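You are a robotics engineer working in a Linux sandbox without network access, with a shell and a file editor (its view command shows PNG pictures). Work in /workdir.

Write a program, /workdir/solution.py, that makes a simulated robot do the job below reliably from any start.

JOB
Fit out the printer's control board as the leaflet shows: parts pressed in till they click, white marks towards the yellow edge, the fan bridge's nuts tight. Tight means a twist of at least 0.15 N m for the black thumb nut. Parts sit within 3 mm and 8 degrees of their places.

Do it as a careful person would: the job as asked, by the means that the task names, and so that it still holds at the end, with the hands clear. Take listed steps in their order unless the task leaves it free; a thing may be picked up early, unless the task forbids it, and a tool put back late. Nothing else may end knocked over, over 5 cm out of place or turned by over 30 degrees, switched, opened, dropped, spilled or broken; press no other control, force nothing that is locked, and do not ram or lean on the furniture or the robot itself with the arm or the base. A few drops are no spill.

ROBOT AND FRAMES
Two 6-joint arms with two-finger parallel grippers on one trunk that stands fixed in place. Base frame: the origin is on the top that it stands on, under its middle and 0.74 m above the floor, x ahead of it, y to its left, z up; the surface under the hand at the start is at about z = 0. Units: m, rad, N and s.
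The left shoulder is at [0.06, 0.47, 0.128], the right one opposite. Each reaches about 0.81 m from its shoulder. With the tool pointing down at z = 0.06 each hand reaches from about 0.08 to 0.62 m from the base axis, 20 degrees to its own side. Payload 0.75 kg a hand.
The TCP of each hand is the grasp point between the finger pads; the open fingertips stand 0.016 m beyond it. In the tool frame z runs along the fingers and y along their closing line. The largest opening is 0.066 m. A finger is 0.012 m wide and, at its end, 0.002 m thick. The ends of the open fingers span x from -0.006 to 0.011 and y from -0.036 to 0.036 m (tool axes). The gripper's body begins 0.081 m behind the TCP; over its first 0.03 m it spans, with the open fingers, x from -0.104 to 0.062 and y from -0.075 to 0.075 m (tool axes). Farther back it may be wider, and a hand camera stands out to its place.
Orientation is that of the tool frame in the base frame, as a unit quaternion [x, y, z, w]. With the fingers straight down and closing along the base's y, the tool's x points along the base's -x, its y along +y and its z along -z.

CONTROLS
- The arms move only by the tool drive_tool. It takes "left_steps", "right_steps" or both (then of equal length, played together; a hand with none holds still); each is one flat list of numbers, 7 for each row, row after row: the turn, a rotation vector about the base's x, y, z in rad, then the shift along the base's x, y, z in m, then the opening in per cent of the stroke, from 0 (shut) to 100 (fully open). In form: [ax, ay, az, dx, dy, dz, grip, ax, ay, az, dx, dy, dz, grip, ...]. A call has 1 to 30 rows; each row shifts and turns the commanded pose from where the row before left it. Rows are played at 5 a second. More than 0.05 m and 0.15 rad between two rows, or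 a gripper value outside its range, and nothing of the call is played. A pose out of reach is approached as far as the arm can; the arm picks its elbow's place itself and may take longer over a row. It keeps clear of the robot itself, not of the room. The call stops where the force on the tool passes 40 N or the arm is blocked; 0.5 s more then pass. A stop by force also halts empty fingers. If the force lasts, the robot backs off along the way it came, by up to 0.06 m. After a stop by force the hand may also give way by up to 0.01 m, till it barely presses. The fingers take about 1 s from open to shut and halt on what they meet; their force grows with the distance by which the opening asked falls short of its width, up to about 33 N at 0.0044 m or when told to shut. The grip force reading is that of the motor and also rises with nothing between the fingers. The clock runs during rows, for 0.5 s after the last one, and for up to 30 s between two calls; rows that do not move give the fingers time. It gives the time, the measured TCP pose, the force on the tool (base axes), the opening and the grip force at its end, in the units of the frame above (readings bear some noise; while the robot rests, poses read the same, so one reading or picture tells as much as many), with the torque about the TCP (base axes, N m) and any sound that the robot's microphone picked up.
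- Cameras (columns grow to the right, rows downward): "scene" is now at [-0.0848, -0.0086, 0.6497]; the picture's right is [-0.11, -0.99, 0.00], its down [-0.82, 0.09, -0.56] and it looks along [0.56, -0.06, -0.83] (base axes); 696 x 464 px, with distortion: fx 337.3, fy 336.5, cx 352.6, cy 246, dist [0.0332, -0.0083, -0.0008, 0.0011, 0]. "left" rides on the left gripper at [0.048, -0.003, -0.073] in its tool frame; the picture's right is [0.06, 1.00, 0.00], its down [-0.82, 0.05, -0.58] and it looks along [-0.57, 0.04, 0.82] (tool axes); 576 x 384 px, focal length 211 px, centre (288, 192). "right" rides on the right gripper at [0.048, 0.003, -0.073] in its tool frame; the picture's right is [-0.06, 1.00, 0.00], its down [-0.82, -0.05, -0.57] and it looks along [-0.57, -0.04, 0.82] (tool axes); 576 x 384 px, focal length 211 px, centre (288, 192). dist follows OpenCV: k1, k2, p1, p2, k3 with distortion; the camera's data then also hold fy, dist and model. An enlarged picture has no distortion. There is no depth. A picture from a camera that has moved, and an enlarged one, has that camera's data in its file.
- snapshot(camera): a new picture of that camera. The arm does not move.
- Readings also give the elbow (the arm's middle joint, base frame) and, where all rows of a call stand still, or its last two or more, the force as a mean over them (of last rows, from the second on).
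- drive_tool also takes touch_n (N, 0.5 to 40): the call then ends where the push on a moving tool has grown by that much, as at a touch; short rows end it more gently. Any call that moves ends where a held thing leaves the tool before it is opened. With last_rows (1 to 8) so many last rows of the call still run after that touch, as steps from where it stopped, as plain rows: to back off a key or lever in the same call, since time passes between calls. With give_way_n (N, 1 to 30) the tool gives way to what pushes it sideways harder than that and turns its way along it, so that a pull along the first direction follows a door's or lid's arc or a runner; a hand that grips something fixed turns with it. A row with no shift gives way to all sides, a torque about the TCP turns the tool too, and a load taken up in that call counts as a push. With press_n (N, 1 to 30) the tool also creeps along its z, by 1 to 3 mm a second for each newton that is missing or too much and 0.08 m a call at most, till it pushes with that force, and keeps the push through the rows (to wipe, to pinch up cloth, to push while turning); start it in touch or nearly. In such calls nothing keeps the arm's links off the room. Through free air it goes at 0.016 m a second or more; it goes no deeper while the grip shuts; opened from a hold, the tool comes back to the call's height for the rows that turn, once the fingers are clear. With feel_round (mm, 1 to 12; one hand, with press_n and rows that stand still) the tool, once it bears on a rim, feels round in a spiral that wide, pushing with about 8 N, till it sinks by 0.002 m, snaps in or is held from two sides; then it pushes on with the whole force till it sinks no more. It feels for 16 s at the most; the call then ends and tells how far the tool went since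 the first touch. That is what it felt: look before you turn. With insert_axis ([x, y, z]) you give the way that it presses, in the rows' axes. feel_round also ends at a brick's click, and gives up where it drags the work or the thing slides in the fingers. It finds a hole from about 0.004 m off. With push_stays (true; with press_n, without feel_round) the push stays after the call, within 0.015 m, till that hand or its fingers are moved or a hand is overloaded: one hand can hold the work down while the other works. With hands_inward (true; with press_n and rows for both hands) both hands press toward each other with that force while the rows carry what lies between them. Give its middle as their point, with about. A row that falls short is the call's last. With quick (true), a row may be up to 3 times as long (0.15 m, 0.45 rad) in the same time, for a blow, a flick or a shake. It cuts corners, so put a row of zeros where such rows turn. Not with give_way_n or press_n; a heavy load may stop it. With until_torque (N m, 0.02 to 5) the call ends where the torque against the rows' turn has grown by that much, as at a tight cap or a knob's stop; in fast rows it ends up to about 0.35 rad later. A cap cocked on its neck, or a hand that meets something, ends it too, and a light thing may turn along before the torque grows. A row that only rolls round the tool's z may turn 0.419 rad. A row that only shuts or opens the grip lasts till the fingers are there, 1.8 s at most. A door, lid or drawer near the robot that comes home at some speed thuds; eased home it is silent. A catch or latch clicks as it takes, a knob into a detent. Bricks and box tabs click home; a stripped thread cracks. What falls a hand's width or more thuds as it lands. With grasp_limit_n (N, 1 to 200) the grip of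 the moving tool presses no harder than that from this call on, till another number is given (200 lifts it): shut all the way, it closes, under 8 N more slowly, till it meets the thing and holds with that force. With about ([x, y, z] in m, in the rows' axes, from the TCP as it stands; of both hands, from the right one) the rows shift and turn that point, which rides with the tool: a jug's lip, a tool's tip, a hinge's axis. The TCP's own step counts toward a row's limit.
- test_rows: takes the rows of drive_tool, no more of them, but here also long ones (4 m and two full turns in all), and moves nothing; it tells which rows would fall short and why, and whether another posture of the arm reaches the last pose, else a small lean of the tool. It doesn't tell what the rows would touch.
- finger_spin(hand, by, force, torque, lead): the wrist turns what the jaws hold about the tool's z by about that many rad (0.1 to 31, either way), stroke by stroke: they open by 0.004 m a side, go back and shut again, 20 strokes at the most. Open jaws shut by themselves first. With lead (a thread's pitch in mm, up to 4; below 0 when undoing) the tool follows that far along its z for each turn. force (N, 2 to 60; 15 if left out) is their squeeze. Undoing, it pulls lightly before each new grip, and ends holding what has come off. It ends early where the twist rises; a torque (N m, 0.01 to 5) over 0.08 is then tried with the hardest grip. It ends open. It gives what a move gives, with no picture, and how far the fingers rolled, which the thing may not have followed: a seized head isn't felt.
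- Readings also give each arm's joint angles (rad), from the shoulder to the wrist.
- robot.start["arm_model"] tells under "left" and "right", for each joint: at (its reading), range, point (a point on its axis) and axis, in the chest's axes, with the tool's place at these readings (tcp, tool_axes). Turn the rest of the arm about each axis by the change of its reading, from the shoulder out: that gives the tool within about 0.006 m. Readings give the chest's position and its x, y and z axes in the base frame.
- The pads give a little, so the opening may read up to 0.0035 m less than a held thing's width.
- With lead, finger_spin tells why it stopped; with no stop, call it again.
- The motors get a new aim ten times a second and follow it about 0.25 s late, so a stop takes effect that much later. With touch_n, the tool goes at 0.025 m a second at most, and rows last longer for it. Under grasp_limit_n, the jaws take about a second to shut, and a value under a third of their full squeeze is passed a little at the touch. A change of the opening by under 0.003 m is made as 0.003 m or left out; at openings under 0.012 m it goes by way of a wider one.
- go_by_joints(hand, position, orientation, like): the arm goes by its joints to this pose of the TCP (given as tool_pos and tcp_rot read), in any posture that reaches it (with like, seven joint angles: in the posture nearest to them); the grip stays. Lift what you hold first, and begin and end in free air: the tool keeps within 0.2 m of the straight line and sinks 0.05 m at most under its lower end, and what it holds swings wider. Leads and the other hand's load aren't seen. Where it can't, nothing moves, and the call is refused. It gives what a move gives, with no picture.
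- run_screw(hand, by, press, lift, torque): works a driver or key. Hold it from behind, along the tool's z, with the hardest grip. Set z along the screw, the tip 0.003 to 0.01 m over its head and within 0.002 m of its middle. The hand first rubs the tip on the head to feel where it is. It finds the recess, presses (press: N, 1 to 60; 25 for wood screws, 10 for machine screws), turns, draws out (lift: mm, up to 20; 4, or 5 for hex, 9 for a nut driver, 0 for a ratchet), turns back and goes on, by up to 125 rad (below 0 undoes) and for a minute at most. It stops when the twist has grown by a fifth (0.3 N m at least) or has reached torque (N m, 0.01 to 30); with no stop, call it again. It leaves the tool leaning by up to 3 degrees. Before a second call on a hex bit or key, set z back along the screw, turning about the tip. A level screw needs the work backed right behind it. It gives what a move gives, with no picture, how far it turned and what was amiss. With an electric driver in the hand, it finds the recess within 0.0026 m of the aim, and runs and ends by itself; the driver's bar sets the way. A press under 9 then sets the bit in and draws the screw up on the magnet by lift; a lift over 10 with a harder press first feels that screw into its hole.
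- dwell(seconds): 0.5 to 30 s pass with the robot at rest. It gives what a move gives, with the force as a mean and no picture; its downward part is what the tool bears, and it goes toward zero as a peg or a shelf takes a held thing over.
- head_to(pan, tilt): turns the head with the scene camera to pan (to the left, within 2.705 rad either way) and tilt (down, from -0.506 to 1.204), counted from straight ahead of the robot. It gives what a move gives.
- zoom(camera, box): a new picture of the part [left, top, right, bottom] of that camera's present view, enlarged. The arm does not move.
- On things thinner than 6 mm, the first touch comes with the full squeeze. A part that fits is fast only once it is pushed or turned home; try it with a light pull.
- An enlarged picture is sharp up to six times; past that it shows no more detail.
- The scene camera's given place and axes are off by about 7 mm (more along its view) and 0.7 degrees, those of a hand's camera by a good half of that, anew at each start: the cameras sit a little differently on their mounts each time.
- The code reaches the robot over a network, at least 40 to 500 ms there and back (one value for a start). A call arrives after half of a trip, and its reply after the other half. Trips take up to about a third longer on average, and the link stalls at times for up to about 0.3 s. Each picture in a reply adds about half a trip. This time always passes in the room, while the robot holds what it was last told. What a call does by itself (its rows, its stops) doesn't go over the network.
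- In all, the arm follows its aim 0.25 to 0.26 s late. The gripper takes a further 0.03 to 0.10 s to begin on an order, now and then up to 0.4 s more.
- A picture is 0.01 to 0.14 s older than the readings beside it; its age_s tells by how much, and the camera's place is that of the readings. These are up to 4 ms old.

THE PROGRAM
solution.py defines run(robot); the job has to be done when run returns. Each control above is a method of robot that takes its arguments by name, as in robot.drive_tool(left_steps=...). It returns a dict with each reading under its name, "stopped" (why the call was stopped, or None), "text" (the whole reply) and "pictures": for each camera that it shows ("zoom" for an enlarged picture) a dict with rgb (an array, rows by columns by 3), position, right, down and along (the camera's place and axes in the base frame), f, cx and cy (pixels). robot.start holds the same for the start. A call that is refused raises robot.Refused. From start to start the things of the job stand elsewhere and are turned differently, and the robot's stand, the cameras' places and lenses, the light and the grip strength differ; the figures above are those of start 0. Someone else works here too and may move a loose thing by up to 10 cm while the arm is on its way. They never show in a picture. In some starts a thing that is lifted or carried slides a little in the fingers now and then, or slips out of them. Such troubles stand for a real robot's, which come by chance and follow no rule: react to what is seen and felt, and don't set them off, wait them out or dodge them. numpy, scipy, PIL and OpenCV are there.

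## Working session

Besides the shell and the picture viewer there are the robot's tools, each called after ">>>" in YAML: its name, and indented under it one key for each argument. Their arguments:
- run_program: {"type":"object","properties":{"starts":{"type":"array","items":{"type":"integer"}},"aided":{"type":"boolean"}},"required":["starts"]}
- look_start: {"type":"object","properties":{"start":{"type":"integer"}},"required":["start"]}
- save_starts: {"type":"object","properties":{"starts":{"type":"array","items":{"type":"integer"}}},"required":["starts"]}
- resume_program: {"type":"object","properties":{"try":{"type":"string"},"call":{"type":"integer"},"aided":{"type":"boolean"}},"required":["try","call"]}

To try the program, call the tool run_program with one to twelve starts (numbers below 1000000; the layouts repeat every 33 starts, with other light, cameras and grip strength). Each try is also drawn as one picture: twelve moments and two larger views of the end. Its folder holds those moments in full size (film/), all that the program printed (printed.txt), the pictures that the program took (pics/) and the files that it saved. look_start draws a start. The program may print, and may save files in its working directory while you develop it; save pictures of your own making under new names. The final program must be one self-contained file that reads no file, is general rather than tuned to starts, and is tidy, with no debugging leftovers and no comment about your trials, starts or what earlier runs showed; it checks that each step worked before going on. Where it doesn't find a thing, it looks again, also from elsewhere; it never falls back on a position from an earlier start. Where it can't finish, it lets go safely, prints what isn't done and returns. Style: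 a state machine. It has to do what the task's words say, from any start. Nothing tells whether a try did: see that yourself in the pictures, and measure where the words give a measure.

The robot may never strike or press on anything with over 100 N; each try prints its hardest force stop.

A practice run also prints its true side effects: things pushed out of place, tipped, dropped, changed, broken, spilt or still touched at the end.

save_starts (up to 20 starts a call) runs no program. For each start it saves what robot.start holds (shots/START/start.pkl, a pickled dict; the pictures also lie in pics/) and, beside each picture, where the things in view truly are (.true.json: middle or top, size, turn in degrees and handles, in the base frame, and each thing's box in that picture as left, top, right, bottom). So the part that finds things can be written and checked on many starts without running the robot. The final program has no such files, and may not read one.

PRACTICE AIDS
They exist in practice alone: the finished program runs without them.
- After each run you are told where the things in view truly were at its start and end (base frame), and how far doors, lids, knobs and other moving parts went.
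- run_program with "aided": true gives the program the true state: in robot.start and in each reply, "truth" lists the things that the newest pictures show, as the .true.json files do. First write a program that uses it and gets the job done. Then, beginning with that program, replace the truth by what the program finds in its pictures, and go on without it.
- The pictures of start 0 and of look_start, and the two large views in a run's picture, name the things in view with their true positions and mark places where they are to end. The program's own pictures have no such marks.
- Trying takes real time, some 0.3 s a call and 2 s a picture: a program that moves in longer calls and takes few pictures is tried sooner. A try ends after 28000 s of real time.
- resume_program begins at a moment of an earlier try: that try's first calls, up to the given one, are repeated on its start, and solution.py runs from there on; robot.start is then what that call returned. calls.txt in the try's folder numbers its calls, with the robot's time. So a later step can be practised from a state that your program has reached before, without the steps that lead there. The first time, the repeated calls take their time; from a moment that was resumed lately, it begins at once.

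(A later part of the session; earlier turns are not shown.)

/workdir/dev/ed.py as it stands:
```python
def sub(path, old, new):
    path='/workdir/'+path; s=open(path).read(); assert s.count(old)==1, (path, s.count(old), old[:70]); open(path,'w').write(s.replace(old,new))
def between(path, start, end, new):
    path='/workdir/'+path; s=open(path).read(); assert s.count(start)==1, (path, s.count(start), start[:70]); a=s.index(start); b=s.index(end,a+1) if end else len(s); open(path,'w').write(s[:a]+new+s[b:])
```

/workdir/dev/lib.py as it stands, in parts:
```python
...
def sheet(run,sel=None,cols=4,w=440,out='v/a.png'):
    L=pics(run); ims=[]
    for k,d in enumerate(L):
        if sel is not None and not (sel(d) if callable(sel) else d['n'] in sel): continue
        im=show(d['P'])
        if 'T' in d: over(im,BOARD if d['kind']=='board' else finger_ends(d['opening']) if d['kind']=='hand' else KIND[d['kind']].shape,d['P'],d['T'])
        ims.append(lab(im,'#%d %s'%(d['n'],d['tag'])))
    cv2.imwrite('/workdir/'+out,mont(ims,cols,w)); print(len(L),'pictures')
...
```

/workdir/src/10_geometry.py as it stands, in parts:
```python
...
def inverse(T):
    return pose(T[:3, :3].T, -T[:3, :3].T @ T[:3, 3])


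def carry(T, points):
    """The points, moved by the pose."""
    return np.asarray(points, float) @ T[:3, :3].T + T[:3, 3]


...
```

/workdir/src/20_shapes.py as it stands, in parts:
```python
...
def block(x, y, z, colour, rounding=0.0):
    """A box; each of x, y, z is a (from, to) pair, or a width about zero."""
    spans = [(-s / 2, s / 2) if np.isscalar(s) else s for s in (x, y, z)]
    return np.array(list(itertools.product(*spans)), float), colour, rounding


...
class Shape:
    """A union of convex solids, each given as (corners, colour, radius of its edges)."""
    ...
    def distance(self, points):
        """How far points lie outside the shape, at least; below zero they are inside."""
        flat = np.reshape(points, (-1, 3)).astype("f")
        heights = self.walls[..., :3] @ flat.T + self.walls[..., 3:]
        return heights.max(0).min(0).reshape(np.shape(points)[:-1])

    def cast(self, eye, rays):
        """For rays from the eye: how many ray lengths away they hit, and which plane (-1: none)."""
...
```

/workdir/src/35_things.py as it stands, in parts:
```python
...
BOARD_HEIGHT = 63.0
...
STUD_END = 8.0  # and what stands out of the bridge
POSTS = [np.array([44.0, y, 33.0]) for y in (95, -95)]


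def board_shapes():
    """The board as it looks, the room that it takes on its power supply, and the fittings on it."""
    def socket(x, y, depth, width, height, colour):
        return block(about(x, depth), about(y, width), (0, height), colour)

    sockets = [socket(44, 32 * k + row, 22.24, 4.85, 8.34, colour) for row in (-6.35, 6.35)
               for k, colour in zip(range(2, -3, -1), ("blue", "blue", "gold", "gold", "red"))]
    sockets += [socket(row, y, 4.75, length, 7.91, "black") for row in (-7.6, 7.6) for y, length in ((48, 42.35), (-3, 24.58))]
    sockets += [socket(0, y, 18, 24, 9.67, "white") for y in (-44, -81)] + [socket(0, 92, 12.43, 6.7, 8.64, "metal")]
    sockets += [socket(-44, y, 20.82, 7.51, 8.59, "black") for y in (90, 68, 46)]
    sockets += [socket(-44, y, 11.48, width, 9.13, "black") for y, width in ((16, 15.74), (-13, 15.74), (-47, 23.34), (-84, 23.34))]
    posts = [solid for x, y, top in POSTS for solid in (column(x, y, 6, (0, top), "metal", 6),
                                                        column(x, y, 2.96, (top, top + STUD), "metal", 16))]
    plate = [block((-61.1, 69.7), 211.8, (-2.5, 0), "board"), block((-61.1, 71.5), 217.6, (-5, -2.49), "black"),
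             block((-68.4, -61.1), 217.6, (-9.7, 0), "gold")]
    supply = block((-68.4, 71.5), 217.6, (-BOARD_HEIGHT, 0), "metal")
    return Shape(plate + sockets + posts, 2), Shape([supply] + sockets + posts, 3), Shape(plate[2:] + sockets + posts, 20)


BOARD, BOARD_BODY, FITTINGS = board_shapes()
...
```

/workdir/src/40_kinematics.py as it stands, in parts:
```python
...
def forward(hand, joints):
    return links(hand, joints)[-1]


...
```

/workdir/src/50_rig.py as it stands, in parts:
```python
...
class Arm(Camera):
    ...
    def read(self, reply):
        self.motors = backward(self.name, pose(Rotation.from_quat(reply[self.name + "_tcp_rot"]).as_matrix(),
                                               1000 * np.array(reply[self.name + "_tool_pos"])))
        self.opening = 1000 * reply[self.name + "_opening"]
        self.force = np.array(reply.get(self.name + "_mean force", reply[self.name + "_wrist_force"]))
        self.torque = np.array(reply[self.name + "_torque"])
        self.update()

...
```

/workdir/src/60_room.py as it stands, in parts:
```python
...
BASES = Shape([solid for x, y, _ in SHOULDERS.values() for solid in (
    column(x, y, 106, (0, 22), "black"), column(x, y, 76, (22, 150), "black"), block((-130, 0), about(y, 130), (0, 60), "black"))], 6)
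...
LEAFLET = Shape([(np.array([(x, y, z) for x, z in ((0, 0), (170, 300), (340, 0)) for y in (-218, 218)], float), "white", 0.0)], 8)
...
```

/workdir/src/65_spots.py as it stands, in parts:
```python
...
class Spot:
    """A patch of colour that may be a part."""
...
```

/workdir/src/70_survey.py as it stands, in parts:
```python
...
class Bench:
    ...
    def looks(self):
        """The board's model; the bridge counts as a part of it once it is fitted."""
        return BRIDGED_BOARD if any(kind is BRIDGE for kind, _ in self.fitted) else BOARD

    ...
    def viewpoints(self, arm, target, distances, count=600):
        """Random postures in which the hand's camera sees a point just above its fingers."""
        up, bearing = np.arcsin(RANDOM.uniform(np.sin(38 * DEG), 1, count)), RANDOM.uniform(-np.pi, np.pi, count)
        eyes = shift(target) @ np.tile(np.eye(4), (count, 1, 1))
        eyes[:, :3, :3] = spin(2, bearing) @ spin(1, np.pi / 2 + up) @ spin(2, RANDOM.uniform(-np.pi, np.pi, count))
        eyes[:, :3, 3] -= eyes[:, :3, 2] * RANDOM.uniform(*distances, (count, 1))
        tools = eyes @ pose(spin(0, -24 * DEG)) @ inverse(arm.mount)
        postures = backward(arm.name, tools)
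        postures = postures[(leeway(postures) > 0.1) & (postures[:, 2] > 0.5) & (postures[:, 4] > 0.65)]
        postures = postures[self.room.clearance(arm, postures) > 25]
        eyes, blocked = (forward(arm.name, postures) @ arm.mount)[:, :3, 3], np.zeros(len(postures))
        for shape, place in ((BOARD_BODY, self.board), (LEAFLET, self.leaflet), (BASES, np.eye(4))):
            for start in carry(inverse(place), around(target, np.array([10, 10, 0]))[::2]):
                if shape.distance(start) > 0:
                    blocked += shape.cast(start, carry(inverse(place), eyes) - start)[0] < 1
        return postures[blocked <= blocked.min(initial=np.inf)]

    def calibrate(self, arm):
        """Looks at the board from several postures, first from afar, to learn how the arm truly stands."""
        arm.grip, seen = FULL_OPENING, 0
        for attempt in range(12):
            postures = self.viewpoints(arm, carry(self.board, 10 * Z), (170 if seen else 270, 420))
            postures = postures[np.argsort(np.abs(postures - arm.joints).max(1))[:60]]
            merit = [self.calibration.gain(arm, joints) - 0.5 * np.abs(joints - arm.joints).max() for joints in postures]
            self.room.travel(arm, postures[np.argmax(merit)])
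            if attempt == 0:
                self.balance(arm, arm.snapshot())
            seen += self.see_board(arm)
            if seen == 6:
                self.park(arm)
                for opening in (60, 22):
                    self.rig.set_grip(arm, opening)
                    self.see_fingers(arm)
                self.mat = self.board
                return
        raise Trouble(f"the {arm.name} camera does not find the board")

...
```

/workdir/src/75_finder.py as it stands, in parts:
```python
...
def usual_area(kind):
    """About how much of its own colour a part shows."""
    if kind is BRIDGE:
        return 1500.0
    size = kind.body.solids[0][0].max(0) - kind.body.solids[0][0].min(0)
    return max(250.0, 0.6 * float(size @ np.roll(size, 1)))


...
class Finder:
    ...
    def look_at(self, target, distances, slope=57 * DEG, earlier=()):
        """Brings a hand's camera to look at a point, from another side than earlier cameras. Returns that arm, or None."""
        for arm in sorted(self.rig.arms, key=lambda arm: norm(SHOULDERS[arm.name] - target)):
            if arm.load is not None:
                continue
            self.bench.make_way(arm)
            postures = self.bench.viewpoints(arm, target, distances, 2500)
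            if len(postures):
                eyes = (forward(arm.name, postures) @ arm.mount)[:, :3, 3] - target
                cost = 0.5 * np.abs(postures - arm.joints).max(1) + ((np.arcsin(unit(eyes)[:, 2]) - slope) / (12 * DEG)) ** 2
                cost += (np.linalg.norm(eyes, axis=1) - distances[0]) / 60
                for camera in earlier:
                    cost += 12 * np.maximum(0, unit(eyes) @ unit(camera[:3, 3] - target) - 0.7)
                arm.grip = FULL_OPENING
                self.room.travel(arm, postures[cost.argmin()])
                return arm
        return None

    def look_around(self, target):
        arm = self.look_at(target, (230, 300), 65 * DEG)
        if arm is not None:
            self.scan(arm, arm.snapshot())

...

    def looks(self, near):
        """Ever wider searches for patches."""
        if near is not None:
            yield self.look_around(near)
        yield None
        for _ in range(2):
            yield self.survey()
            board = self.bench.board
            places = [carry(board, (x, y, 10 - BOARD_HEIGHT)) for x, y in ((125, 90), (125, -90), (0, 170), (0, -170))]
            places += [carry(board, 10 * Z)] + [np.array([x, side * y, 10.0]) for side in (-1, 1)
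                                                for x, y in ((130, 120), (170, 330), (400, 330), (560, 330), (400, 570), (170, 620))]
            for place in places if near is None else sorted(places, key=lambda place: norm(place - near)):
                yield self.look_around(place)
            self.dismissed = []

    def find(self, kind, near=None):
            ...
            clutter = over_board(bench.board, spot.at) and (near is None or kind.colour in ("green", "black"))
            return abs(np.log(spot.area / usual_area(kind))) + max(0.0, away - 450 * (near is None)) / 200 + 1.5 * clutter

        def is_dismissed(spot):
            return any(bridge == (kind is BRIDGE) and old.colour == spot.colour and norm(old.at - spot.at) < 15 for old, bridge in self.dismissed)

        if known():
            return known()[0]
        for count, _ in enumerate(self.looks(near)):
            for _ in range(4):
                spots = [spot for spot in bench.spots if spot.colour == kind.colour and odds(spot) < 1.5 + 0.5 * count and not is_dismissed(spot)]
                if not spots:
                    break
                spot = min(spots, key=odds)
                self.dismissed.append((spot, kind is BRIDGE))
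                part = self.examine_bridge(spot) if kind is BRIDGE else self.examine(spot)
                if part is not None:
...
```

```bash
cd /workdir && cat dev/debug.py; ls runs/039_start52 runs/039_start58; grep -n "saved" runs/039_start52/log.txt | cut -c1-100
```

```text
# development aids, appended to the program
import pickle as _pickle, time as _time, sys as _sys
_sys.path.insert(0,'/workdir/dev')
np.set_printoptions(precision=2,suppress=True,linewidth=170)
_LOG=open('log.txt','w',buffering=1); _CLOCK=[0.0,0]
_VERBOSE=[False]; _LAST=[]; _PIC=[]
def say(*a): print('[%4.0f #%d]'%tuple(_CLOCK),*a,file=_LOG)
def _wrap(cls,name,after=None,before=None):
    f=getattr(cls,name)
    def g(self,*a,**k):
        if before: before(self,*a,**k)
        r=f(self,*a,**k)
        if after: after(r,self,*a,**k)
        return r
    setattr(cls,name,g)
def _called(r,self,control,**k):
    _CLOCK[0]=r['clock']; _CLOCK[1]+=1
    if 'truth' in r: TRUTH[:]=r['truth']
    extra=[l for l in r['text'].split('\n') if not l.startswith(('clock','left_','right_','chest','head pan','left joints','right joints','truth','stops so far'))]
    if r['stopped'] or extra: say('   reply',control,r['stopped'],' | '.join(extra)[:400])
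    _pickle.dump(dict(n=_CLOCK[1],control=control,args=k,clock=r['clock'],stopped=r['stopped'],arms={a.name:dict(motors=a.motors,joints=a.joints,aim=a.aim,tool=a.tool,force=a.force,torque=np.array(r[a.name+'_torque']),opening=a.opening) for a in self.arms}),_CALLS); _CALLS.flush()
TRUTH=[]; _CALLS=open('calls.pkl','wb')
_wrap(Rig,'call',_called)
_wrap(Rig,'ask',lambda r,s,c,**k: c in('zoom','snapshot') and 'heard' in r['text'] and say('   reply',c,[l for l in r['text'].split('\n') if 'heard' in l]))
def _developed(P,self,shot):
    _CLOCK[1]+=1; P.number=_CLOCK[1]; P.white=self.white; P.cam=self.name; _PIC[:]=[P]
_wrap(Camera,'develop',_developed)
def _name(shape):
    for k,v in globals().items():
        for o in (v.values() if isinstance(v,dict) else v if isinstance(v,list) else [v]):
            if o is shape: return k
            if isinstance(o,Kind) and o.shape is shape: return o.name
    return 'other'
def _tracked(fit,self,T,spread,pivot=None,*a,**k):
    P=self.picture; pv=self.shape.middle if pivot is None else pivot; g=twice(T).T@gap(T,fit.pose,pv); sd=np.sqrt(np.diag(fit.covariance))
    if _VERBOSE[0]: say('   track',getattr(P,'cam',''),getattr(P,'number',''),_name(self.shape),'e %.2f c %.2f seen %.0f'%(fit.edges,fit.colour,fit.seen),'moved',g[:3]/DEG,g[3:],'sd',sd[:3]/DEG,sd[3:])
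    _LAST[:]=[fit,self]
_wrap(Matcher,'track',_tracked)
# state saving for resumed runs
def _known():
    out={}
    for k,v in globals().items():
        for n,o in (v.items() if isinstance(v,dict) else enumerate(v) if isinstance(v,list) else [(None,v)]):
            if k.startswith('_'): continue
            if isinstance(o,(Kind,Shape)): out[(k,n)]=o
            if isinstance(o,Kind):
                for j,g in enumerate(o.grips): out[(k,n,j)]=g
    for k,v in globals().items():
        if isinstance(v,type) and v.__module__==Shape.__module__ : out[('class',k)]=v
    return out
def save(b,tag):
    known={id(o):k for k,o in _known().items()}; rb=(b.bench if hasattr(b,'bench') else b).rig.robot; known[id(rb)]='robot'
    class Pk(_pickle.Pickler):
        def persistent_id(self,o): return known.get(id(o))
        def reducer_override(self,o):
            if isinstance(o,Picture): return (type(o),(o.rgb[:1,:1],o.focal,o.centre,o.camera),{'size':o.size})
            if isinstance(o,Planner): return (type(o),(o.bench,o.kind,o.seat[:3,3]))
            return NotImplemented
    with open('state_%s.pkl'%tag,'wb') as f: Pk(f).dump((b,SAG,list(_CLOCK),list(TRUTH)))
    say('saved',tag)
def load(robot,path):
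    known=_known(); known['robot']=robot
    class Up(_pickle.Unpickler):
        def persistent_load(self,k): return known[k]
    b,sag,clock,truth=Up(open('/workdir/runs/'+path,'rb')).load(); SAG[:]=sag; _CLOCK[:]=clock; TRUTH[:]=truth
    for a in getattr(b,'rig').arms:
        if not hasattr(a,'command'): a.command=forward(a.name,a.motors)[:3,:3]
    return b
_PICS=open('pics.pkl','wb')
def keep(P,tag,**k): _pickle.dump(dict(tag=tag,n=P.number,cam=P.cam,white=P.white,focal=P.focal,centre=P.centre,camera=P.camera,jpg=cv2.imencode('.jpg',np.clip(P.rgb*P.white+0.5,0,255).astype('u1'),[1,97,cv2.IMWRITE_JPEG_SAMPLING_FACTOR,cv2.IMWRITE_JPEG_SAMPLING_FACTOR_444])[1],**k),_PICS); _PICS.flush()
def report(b):
    c=b.calibration; sd=np.sqrt(np.diag(c.covariance)); u=np.r_[[1/DEG]*3,1,1,1]
    say('board',c.board[:3,3],turn_vector(c.board[:3,:3])/DEG,'sd',sd[c.slots['board']]*u)
    for a in b.rig.arms: say(a.name,a.offsets/DEG,'sd',sd[c.slots[a.name+' joints']]/DEG,'mount',a.mount[:3,3],'sd',sd[c.slots[a.name]]*u,a.white)

def _hid(h): return [(s.solids,p) for s,p in h]
def _watch(f):
    def g(self,camera,part,angle,distance,picture=None,astray=np.eye(4)):
        before=part.pose; cov=part.covariance; fits=[]; tr=Matcher.track
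        def t(m,*a,**k): r=tr(m,*a,**k); fits.append(r); return r
        Matcher.track=t
        try: r=f(self,camera,part,angle,distance,picture,astray)
        finally: Matcher.track=tr
        fit=min(fits,key=lambda q:np.abs(camera.pose@q.pose-part.pose).sum()); P=picture or _PIC[0]; flip=angle_between(before,part.pose)>2.5 and part.kind.flip is not None
        b=before@part.kind.flip if flip else before; m=part.kind.shape.middle; ray=unit(part.middle-camera.pose[:3,3]); own=ray@part.pose[:3,:3]
        d=gap(b,part.pose if r else camera.pose@fit.pose,m); raw=gap(part.pose,camera.pose@fit.pose,m)
        say('  watch',camera.name,part.kind.name,'OK' if r else 'BAD','e %.2f c %.2f seen %.0f sure %.0f'%(fit.edges,fit.colour,fit.seen,part.sure),'FLIP'*flip,'turned %.1f side %.1f depth %.1f (raw %+.1f %.1fdeg) sd %.1f'%(norm(d[:3])/DEG,norm(d[3:]-ray*(d[3:]@ray)),d[3:]@ray,raw[3:]@ray,norm(raw[:3])/DEG,np.sqrt(own@part.covariance[3:,3:]@own)))
        keep(P,'watch' if r else 'BAD',T=inverse(camera.pose)@part.pose if r else fit.pose,kind=part.kind.name,prior=inverse(camera.pose)@before,cov=cov,doubt=(angle,distance),hidden=_hid(self.covers(camera,part,astray)))
        return r
    return g
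Bench.watch=_watch(Bench.watch)
def _ground(f):
    def g(self,part):
        h=self.afloat(part.kind,part.pose,self.floors()); f(self,part); say('  afloat %.1f -> %.1f'%(h,self.afloat(part.kind,part.pose,self.floors())))
    return g
Bench.ground=_ground(Bench.ground)
def _compared(r,s,part,taker):
    fit,m=_LAST; E=inverse(part.holder.pose)@taker.tool; d=gap(np.eye(4),inverse(E)@fit.pose,TIP)
    say('  hands e %.2f seen %.0f'%(fit.edges,fit.seen),d[:3]/DEG,d[3:],'sd',np.sqrt(np.diag(fit.covariance))[3:]); keep(m.picture,'hands',T=fit.pose,prior=E,opening=taker.opening,kind='hand',hidden=_hid(m.hidden))
_wrap(Bench,'compare_hands',_compared)
_wrap(Calibration,'surprise',lambda r,s,c,fit,p:say('  board view',c.name,'e %.2f c %.2f seen %.0f surprise %.1f'%(fit.edges,fit.colour,fit.seen,r)))
def _locate(f):
    def g(picture,kind,near,hidden):
        fit=f(picture,kind,near,hidden); T=picture.camera@fit.pose
        say('  locate',kind.name,'e %.2f c %.2f seen %.0f score %.0f'%(fit.edges,fit.colour,fit.seen,fit.score),carry(T,kind.shape.middle),'tilt %.0f'%(np.arccos(T[2,2])/DEG))
        keep(picture,'locate' if fit.good else 'no',T=fit.pose,kind=kind.name,near=near,hidden=_hid(hidden)); return fit
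    return g
locate=_locate(locate)
def _state(name):
    f=getattr(Job,name)
    def g(self):
        if name=='begin_part': save(self,str(len(self.bench.fitted)))
        if name in ('insert','lay_bridge','start_nut','tighten'): save(self,name+str(len(self.bench.fitted)))
        say('STATE',name,self.todo[0][0].name if self.todo else '','cpu %.0f'%_time.process_time())
        try: return f(self)
        except Trouble as t: say('TROUBLE',t); raise
    g.__name__=name; setattr(Job,name,g)
for _n in 'calibrate locate_bridge begin_part find pick inspect hand_over insert release check press recover give_up finish lay_bridge check_bridge start_nut screw tighten check_nut check_again put_down'.split():
    if hasattr(Job,_n): _state(_n)
_wrap(Finder,'examine',before=lambda s,spot:say(' examine',spot))
_wrap(Finder,'examine_bridge',lambda r,s,spot:(say(' bridge',spot,'e %.2f c %.2f'%(_LAST[0].edges,_LAST[0].colour),r and r.middle),keep(_PIC[0],'bridge',T=inverse(_PIC[0].camera)@r.pose if r else _LAST[0].pose,kind=BRIDGE.name)))
_wrap(Finder,'look_around',lambda r,s,t:(say(' look around',t),keep(_PIC[0],'around')))
_wrap(Finder,'survey',lambda r,s:say(' survey',' '.join('%s(%.0f,%.0f):%.0f'%(q.colour,*q.at[:2],q.area) for q in s.bench.spots)))
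_COST=[0]; _wrap(Planner,'onward',lambda r,*a:_COST.__setitem__(0,r[0]))
def _g(g): return 'None' if g is None else 'z %s y %s tip %s w %.1f c %.2f'%(g.tool[:3,2],g.tool[:3,1],carry(g.tool,TIP),g.width,g.cost)
_wrap(Planner,'first_grasp',lambda r,s,part:say(' first grasp',r[0].name,_g(r[1]),'lean %.0f slant %.0f'%(lean(part.pose@r[1].tool)/DEG,r[1].slant/DEG)))
_wrap(Job,'inspect',lambda r,s:say(' next grasp (%.1f)'%_COST[0],_g(s.grasp),'| held',_g(s.planner.hold(s.part)[0])))
Job.inspect.__name__='inspect'
_wrap(Planner,'meeting',lambda r,s,part,g:say(' meeting',forward(part.holder.name,r)[:3,3],r))
_wrap(Rig,'set_grip',lambda r,s,arm,o,**k:say('  grip',arm.name,'%.1f -> %.1f'%(o,arm.opening)))
_wrap(Rig,'settle',lambda r,s,arm,goal,across=0,along=0,tries=0,points=(TIP,):say('  settled',r,twice(goal).T@gap(goal,arm.tool,np.mean(points,0))*np.r_[[1/DEG]*3,1,1,1]))
_SOCKET=[]
def _sighted(S,s,*a):
    _SOCKET[:]=[S,s]; t,a=s.offset(S); fit=_LAST[0]; d=gap(s.bench.board@s.seat,S)
    say('  sight e %.2f seen %.0f'%(fit.edges,fit.seen),'board off',d[:3]/DEG,d[3:],'=> turn',t/DEG,'end',a); keep(_LAST[1].picture,'board',T=fit.pose,kind='board',hidden=_hid(_LAST[1].hidden))
_wrap(Job,'sight',_sighted)
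def _pushed(r,s,arm,point,forces,sways=None):
    e=''
    if _SOCKET and _SOCKET[1].part is not None and _SOCKET[1].part.holder is arm: t,a=_SOCKET[1].offset(_SOCKET[0]); e='turn %s end %s'%(t/DEG,a)
    say('  push %.0f'%norm(forces[-1]),'F',arm.force,e or carry(arm.tool,TIP),'open %.1f'%arm.opening)
_wrap(Rig,'push',_pushed)
_wrap(Job,'see_placed',lambda r,s,*a:say('  placed e %.2f'%_LAST[0].edges,s.offset(r)[0]/DEG,s.offset(r)[1],'board',s.bench.board[:2,3]))
_wrap(Rig,'roll',lambda r,s,arm,angle,*a,**k:say('  roll %.2f'%angle,r,'q6 %.2f T %.2f'%(arm.motors[5],arm.torque[2]),'F',arm.force,'tcp',arm.tool[:3,3],'lean %.1f'%(lean(arm.tool)/DEG),'elbow %.2f'%arm.joints[2]))
def _deadline(s,*a,**k):
    if _CLOCK[0]>DEADLINE[0]: raise SystemExit('deadline')
DEADLINE=[3600]; _wrap(Rig,'relax',before=_deadline); _wrap(Room,'travel',before=_deadline)
_wrap(Job,'lift_off',lambda r,s,rim,S:say('  lifted',r,s.offset(S)[1]))
_wrap(Job,'has_risen',lambda r,s,S:say('  risen',r,'e %.2f'%_LAST[0].edges))
_wrap(Job,'land',lambda r,s,*a:say('  landed'))
_wrap(Bench,'follow_board',lambda r,s:say('  board now',s.board[:3,3],turn_vector(s.board[:3,:3])/DEG))
_wrap(Job,'misfit',lambda r,s:say('  sits',r[:3]/DEG,r[3:]))
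def verdict(job):
    rig=job.rig; P=rig.scene.close_up(carry(job.bench.board,BOARD.hull*1.2)); keep(P,'end'); r=rig.robot.snapshot(camera='scene'); T=r.get('truth')
    if T:
        T=T.get('things',T) if isinstance(T,dict) else T; B=[t for t in T if t['name']=='fan bridge'][0]; a=B['yaw']; a=(a+90+90)%180-90
        for t in T:
            d=spin(2,-a*DEG)@(1000*(np.array(t['centre'])-B['centre']))+(44,0,0); say('TRUE',t['name'],d.round(1),'yaw %.0f tilt %.0f'%((t['yaw']-a+180)%360-180,t.get('tilt',0)))
    import resource; say('END clicks',rig.clicks,'todo',len(job.todo),'cpu %.0f'%_time.process_time(),'mem',resource.getrusage(0).ru_maxrss//1024)
def run(robot):
    job=Job(robot); job.run(job.clear_view); verdict(job)
runs/039_start52:
calls.pkl
calls.txt
film
film.png
log.txt
pics
pics.pkl
printed.txt
solution.py
state_0.pkl
state_1.pkl
state_2.pkl
state_3.pkl
state_insert0.pkl
state_insert1.pkl
state_insert2.pkl
state_insert3.pkl

runs/039_start58:
calls.pkl
calls.txt
film
film.png
log.txt
pics
pics.pkl
printed.txt
solution.py
state_0.pkl
state_1.pkl
state_10.pkl
state_11.pkl
state_12.pkl
state_13.pkl
state_14.pkl
state_15.pkl
state_16.pkl
state_17.pkl
state_2.pkl
state_3.pkl
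state_4.pkl
state_5.pkl
state_6.pkl
state_7.pkl
state_8.pkl
state_9.pkl
state_insert0.pkl
state_insert1.pkl
state_insert10.pkl
state_insert11.pkl
state_insert12.pkl
state_insert13.pkl
state_insert14.pkl
state_insert15.pkl
state_insert16.pkl
state_insert2.pkl
state_insert3.pkl
state_insert4.pkl
state_insert5.pkl
state_insert6.pkl
state_insert7.pkl
state_insert8.pkl
state_insert9.pkl
10:[  96 #54] saved 0
42:[ 144 #84] saved insert0
71:[ 197 #126] saved 1
100:[ 249 #155] saved insert1
118:[ 283 #177] saved 2
146:[ 331 #205] saved insert2
164:[ 367 #227] saved 3
222:[ 473 #285] saved insert3
```

```bash
cd /workdir && for r in runs/03[4-9]_*; do [ -f $r/log.txt ] && awk -v r=$(basename $r) '/STATE pick/{k=$0; sub(/.*STATE pick /,"",k); sub(/ cpu.*/,"",k)} /first grasp/{ if($0!~/slant -?0$/){s=$0; sub(/.* w /,"w ",s); on=1; out=r " " $1 $2 " " k " " s; n=0} } on&&/grip (left|right) 0.0/{g=$0; sub(/.*->/,"->",g); out=out " " g} on&&/TROUBLE|STATE (insert|hand_over|put_down|start_nut|lay_bridge)/{t=$0; sub(/.*\] /,"",t); print out " :: " substr(t,1,50); on=0}' $r/log.txt; done | cut -c1-170 | grep -v bridge; cat src/40_kinematics.py | head -40
```

```text
036_start34 [575 red driver w 13.9 c 1.89 lean 15 slant 14 -> 12.8 :: STATE insert red driver cpu 19
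036_start34 [2405#1281] thumb nut w 23.8 c 3.10 lean 45 slant -14 -> 22.4 :: STATE hand_over thumb nut cpu 61
036_start35 [253 blue driver w 21.4 c 3.54 lean 6 slant 27 -> 23.7 :: STATE hand_over blue driver cpu 16
036_start37 [107 blue driver w 21.4 c 2.25 lean 6 slant 14 -> 21.2 :: STATE hand_over blue driver cpu 7
036_start38 [223 blue driver w 21.4 c 2.70 lean 5 slant 14 -> 21.1 :: STATE hand_over blue driver cpu 12
036_start38 [1271#879] stick w 17.0 c 3.21 lean 46 slant -14 -> 16.4 :: STATE hand_over stick cpu 54
037_start47 [276 blue driver w 22.9 c 3.52 lean 6 slant -14 -> 23.2 :: STATE hand_over blue driver cpu 13
037_start48 [2101#1075] thumb nut w 23.8 c 4.18 lean 30 slant -27 -> 24.1 :: STATE hand_over thumb nut cpu 64
039_start49 [870 stick w 17.0 c 3.41 lean 44 slant -14 -> 16.8 :: STATE hand_over stick cpu 35
039_start49 [1813#1145] thumb nut w 23.8 c 1.99 lean 28 slant 14 -> 23.2 :: STATE hand_over thumb nut cpu 63
039_start52 [552 gold driver w 21.4 c 8.41 lean 17 slant -40 -> 9.0 :: TROUBLE the gold driver was missed
039_start54 [1666#1087] thumb nut w 14.0 c 3.61 lean 56 slant 40 -> 15.2 :: TROUBLE stopped in row 3 (right hand): the force o
039_start55 [490 red driver w 13.9 c 2.44 lean 15 slant 14 -> 13.5 :: STATE insert red driver cpu 20
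# ---------------------------------------------------------------------------------------------
# Kinematics
# ---------------------------------------------------------------------------------------------

SHOULDERS = {"left": np.array([60.0, 470.0, 128.0]), "right": np.array([60.0, -470.0, 128.0])}
UPPER_ARM, UPPER_BEND, FOREARM, WRIST_TO_TCP = 305.85, 0.196, 300.0, 199.7
LONGEST_SPAN = 598.5  # from the shoulder to the wrist, for working
# Joints: waist, shoulder, elbow, forearm roll, wrist pitch, wrist roll. The wrist never passes straight.
JOINT_LOW = np.array([-2.6, -1.6, 0.25, -2.9, 0.3, -2.9])
JOINT_HIGH = np.array([2.6, 1.15, 2.95, 2.9, 2.1, 2.9])
JOINT_AXES = (2, 1, 1, 2, 1, 2)
DOWN = np.diag([-1.0, 1.0, -1.0])


def spin(axis, angle):
    """Rotation matrices about one of the three axes, for an array of angles."""
    angle = np.asarray(angle, float)
    R = np.zeros(angle.shape + (3, 3))
    a, b = (axis + 1) % 3, (axis + 2) % 3
    R[..., axis, axis] = 1
    R[..., a, a] = R[..., b, b] = np.cos(angle)
    R[..., b, a] = np.sin(angle)
    R[..., a, b] = -R[..., b, a]
    return R


def links(hand, joints):
    """Poses of the six links, each at its joint, and of the tool; for an array of postures."""
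    joints = np.asarray(joints, float)
    T = np.broadcast_to(shift(SHOULDERS[hand]), joints.shape[:-1] + (4, 4))
    lengths = {2: UPPER_ARM * np.array([np.sin(UPPER_BEND), 0, np.cos(UPPER_BEND)]), 3: FOREARM * Z}
    chain = []
    for k, axis in enumerate(JOINT_AXES):
        step = np.broadcast_to(shift(lengths.get(k, 0)), T.shape).copy()
        step[..., :3, :3] = spin(axis, joints[..., k])
        T = T @ step
        chain.append(T)
    return chain + [T @ shift(WRIST_TO_TCP * Z)]
```

```bash
cd /workdir && cat > /tmp/a.py <<'E'
exec(open('/workdir/dev/lib.py').read())
sheet('039_start52',lambda d:d['n'] in (343,354,356,517,533,551) and 'yellow' not in d['tag'],3,520)
E
python3 /tmp/a.py; grep -n "BOARD_BODY\|SUPPLY" src/*.py | cut -c1-150; sed -n 1,145p src/20_shapes.py | grep -n "def \|\"\"\"" | cut -c1-170
```

```text
218 pictures
src/35_things.py:163:BOARD, BOARD_BODY, FITTINGS = board_shapes()
src/35_things.py:166:SUPPLY = Shape([block((-61, 65), 207, (-BOARD_HEIGHT, -5), "metal")], 50)
src/65_spots.py:74:                elif SURROUNDINGS.distance(carry(inverse(mat), at)) > 0 and SUPPLY.cast(start, (end - start)[None])[0][0] > 1:
src/70_survey.py:93:            things += [(BOARD_BODY, self.board @ shift(-1.5 * Z)), (HOLDERS, self.mat)]
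src/70_survey.py:102:        floors = floors or self.floors() + [(BOARD_BODY, self.board)] + self.mounted()
src/70_survey.py:224:        for shape, place in ((BOARD_BODY, self.board), (LEAFLET, self.leaflet), (BASES, np.eye(4))):
src/80_planner.py:208:        things = [(BOARD_BODY, bench.board)] + bench.mounted()
src/80_planner.py:216:        things = [(HOLDERS, shift(rise * Z) @ bench.mat), (BOARD_BODY, bench.board), (LEAFLET, bench.leaflet)]
src/80_planner.py:229:        blind = BOARD_BODY.cast(start, (inverse(bench.board) @ tools @ arm.mount)[:, :3, 3] - start)[0] < 1
src/80_planner.py:311:        board = BOARD_BODY.distance(carry(inverse(bench.board), middles))
11:def block(x, y, z, colour, rounding=0.0):
12:    """A box; each of x, y, z is a (from, to) pair, or a width about zero."""
17:def about(middle, width):
21:def column(x, y, radius, z, colour, sides=12, phase=0.0):
28:    """What an eye sees of a shape: points on its edges and points on its faces."""
39:    """A union of convex solids, each given as (corners, colour, radius of its edges)."""
41:    def __init__(self, solids, spacing=1.0):
75:    def distance(self, points):
76:        """How far points lie outside the shape, at least; below zero they are inside."""
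81:    def cast(self, eye, rays):
82:        """For rays from the eye: how many ray lengths away they hit, and which plane (-1: none)."""
95:    def sight(self, eye, rays, area, wanted=None, most=700):
96:        """Visible edge points and, where the rays hit, face points; `wanted` filters both."""
130:    def rays_from(self, eye, count):
131:        """A grid of about `count` rays over the shape, and the area that each stands for."""
139:def ray_grid(low, high, distance, count, R):
140:    """Rays through a rectangle at this distance along R's z axis, on a staggered grid."""
```

View /workdir/v/a.png

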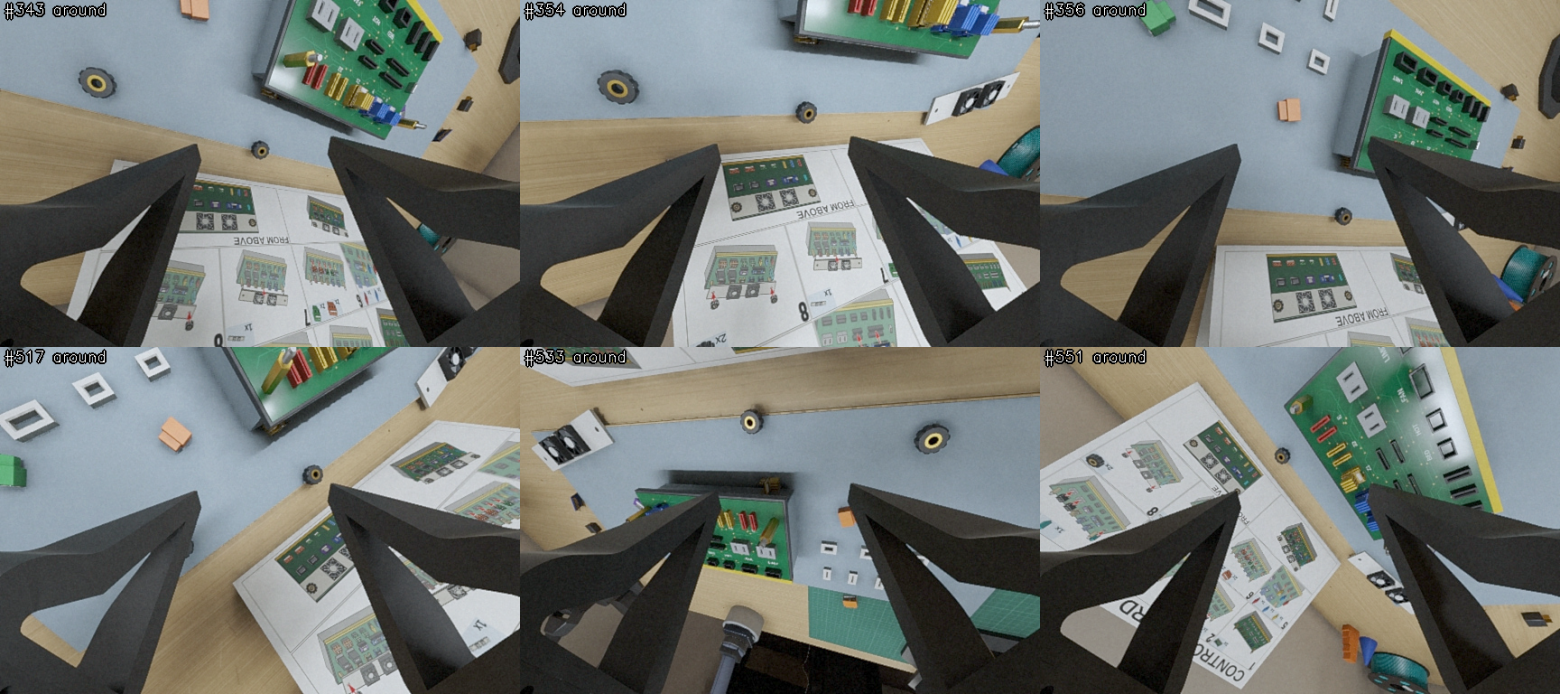

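```bash
cd /workdir && cat > /tmp/e.py <<'E'
exec(open('/workdir/dev/ed.py').read())
# true overhang
sub('src/35_things.py','''    supply = block((-68.4, 71.5), 217.6, (-BOARD_HEIGHT, 0), "metal")
    return Shape(plate + sockets + posts, 2), Shape([supply] + sockets + posts, 3), Shape(plate[2:] + sockets + posts, 20)
''','''    base = SUPPLY.solids + [block((-68.4, 71.5), 217.6, (-10, 0), "metal")]
    return Shape(plate + sockets + posts, 2), Shape(base + sockets + posts, 3), Shape(plate[2:] + sockets + posts, 20)
''')
sub('src/35_things.py','''SUPPLY = Shape([block((-61, 65), 207, (-BOARD_HEIGHT, -5), "metal")], 50)
''','')
sub('src/35_things.py','''POSTS = [np.array([44.0, y, 33.0]) for y in (95, -95)]
''','''POSTS = [np.array([44.0, y, 33.0]) for y in (95, -95)]
SUPPLY = Shape([block((-61, 65), 207, (-BOARD_HEIGHT, -5), "metal")], 50)
''')
# viewpoints
between('src/70_survey.py','''        eyes, blocked = (forward(arm.name, postures) @ arm.mount)''','''    def calibrate(self, arm):''','''        eyes = (forward(arm.name, postures) @ arm.mount)[:, :3, 3]
        blocked = sum(self.hides(target + (x, y, 0), eyes) for x in (-10, 0, 10) for y in (-10, 0, 10))
        return postures[blocked <= blocked.min(initial=9)]

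    def hides(self, point, eyes):
        """For each of some eyes, whether one of the big things stands between it and a point."""
        hidden = np.zeros(len(eyes), bool)
        for shape, place in ((BOARD_BODY, self.board), (LEAFLET, self.leaflet), (BASES, np.eye(4))):
            start = carry(inverse(place), point)
            if shape.distance(start) > 0:
                hidden |= shape.cast(start, carry(inverse(place), eyes) - start)[0] < 1
        return hidden

''')
# finder
sub('src/75_finder.py','''    def looks(self, near):
        """Ever wider searches for patches."""
        if near is not None:
            yield self.look_around(near)
        yield None
''','''    def looks(self, kind, near):
        """Ever wider searches for patches. The place where a part was last seen counts as one."""
        if near is not None:
            yield self.look_around(near)
            self.bench.spots.append(Spot(kind.colour, near, usual_area(kind)))
        yield None
''')
sub('src/75_finder.py','enumerate(self.looks(near))','enumerate(self.looks(kind, near))')
E
python3 /tmp/e.py; cat dev/ed.py; sed -n 39,94p src/20_shapes.py; grep -n "def angle_between" -A4 src/10_geometry.py
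```

```text
def sub(path, old, new):
    path='/workdir/'+path; s=open(path).read(); assert s.count(old)==1, (path, s.count(old), old[:70]); open(path,'w').write(s.replace(old,new))
def between(path, start, end, new):
    path='/workdir/'+path; s=open(path).read(); assert s.count(start)==1, (path, s.count(start), start[:70]); a=s.index(start); b=s.index(end,a+1) if end else len(s); open(path,'w').write(s[:a]+new+s[b:])
    """A union of convex solids, each given as (corners, colour, radius of its edges)."""

    def __init__(self, solids, spacing=1.0):
        self.solids, self.spacing = solids, spacing
        planes, self.first, colours, samples, offset = [], [], [], [], 0
        for corners, colour, rounding in solids:
            faces = ConvexHull(corners).equations
            faces = faces[np.unique(np.round(faces, 5), axis=0, return_index=True)[1]]
            on = np.abs(corners @ faces[:, :3].T + faces[:, 3]) < 1e-4
            for a, b in itertools.combinations(range(len(faces)), 2):
                ends = np.flatnonzero(on[:, a] & on[:, b])
                if len(ends) == 2:
                    n = int(norm(corners[ends[0]] - corners[ends[1]]) / spacing + 0.45)
                    samples += [(*(ends + offset), len(planes) + a, len(planes) + b, (k + 0.5) / n, rounding)
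                                for k in range(n)]
            self.first.append(len(planes))
            planes += list(faces)
            colours += [COLOURS.index(colour)] * len(faces)
            offset += len(corners)
        samples = np.array(samples)
        self.planes, self.plane_colour = np.array(planes), np.array(colours)
        self.owner = np.repeat(np.arange(len(solids)), np.diff(self.first + [len(planes)]))
        self.corners = np.vstack([solid[0] for solid in solids])
        self.ends, self.sides = samples[:, :2].astype(int), samples[:, 2:4].astype(int)
        self.share, self.rounding = samples[:, 4:5], samples[:, 5]
        start, end = self.corners[self.ends[:, 0]], self.corners[self.ends[:, 1]]
        self.points, self.tangents = start + self.share * (end - start), unit(end - start)
        self.hull = self.corners[ConvexHull(self.corners).vertices]
        self.low, self.high = self.hull.min(0), self.hull.max(0)
        self.middle = (self.low + self.high) / 2
        self.radius = float(np.linalg.norm(self.hull - self.middle, axis=1).max())
        self.templates = {}
        spans = list(zip(self.first, self.first[1:] + [len(planes)]))
        self.spans, most = spans, max(b - a for a, b in spans)
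        self.walls = np.array([self.planes[np.resize(np.arange(a, b), most)] for a, b in spans], "f").transpose(1, 0, 2)

    def distance(self, points):
        """How far points lie outside the shape, at least; below zero they are inside."""
        flat = np.reshape(points, (-1, 3)).astype("f")
        heights = self.walls[..., :3] @ flat.T + self.walls[..., 3:]
        return heights.max(0).min(0).reshape(np.shape(points)[:-1])

    def cast(self, eye, rays):
        """For rays from the eye: how many ray lengths away they hit, and which plane (-1: none)."""
        slope = self.planes[:, :3].astype("f") @ rays.T.astype("f")
        slope[slope == 0] = 1e-9
        t = -(self.planes[:, :3] @ eye + self.planes[:, 3]).astype("f")[:, None] / slope
        entering = slope < 0
        t_in, t_out = np.where(entering, t, -np.inf), np.where(entering, np.inf, t)
        enter = np.array([t_in[a:b].max(0) for a, b in self.spans])
        leave = np.array([t_out[a:b].min(0) for a, b in self.spans])
        enter[(enter >= leave) | (enter <= 0)] = np.inf
        depth = enter.min(0)
        hit = (t_in == depth) & (self.owner[:, None] == enter.argmin(0))
        return depth, np.where(np.isfinite(depth), hit.argmax(0), -1)

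40:def angle_between(A, B):
41-    """Angle between the orientations of two poses."""
42-    return float(np.arccos(np.clip((np.sum(A[:3, :3] * B[:3, :3]) - 1) / 2, -1, 1)))
43-
44-
```

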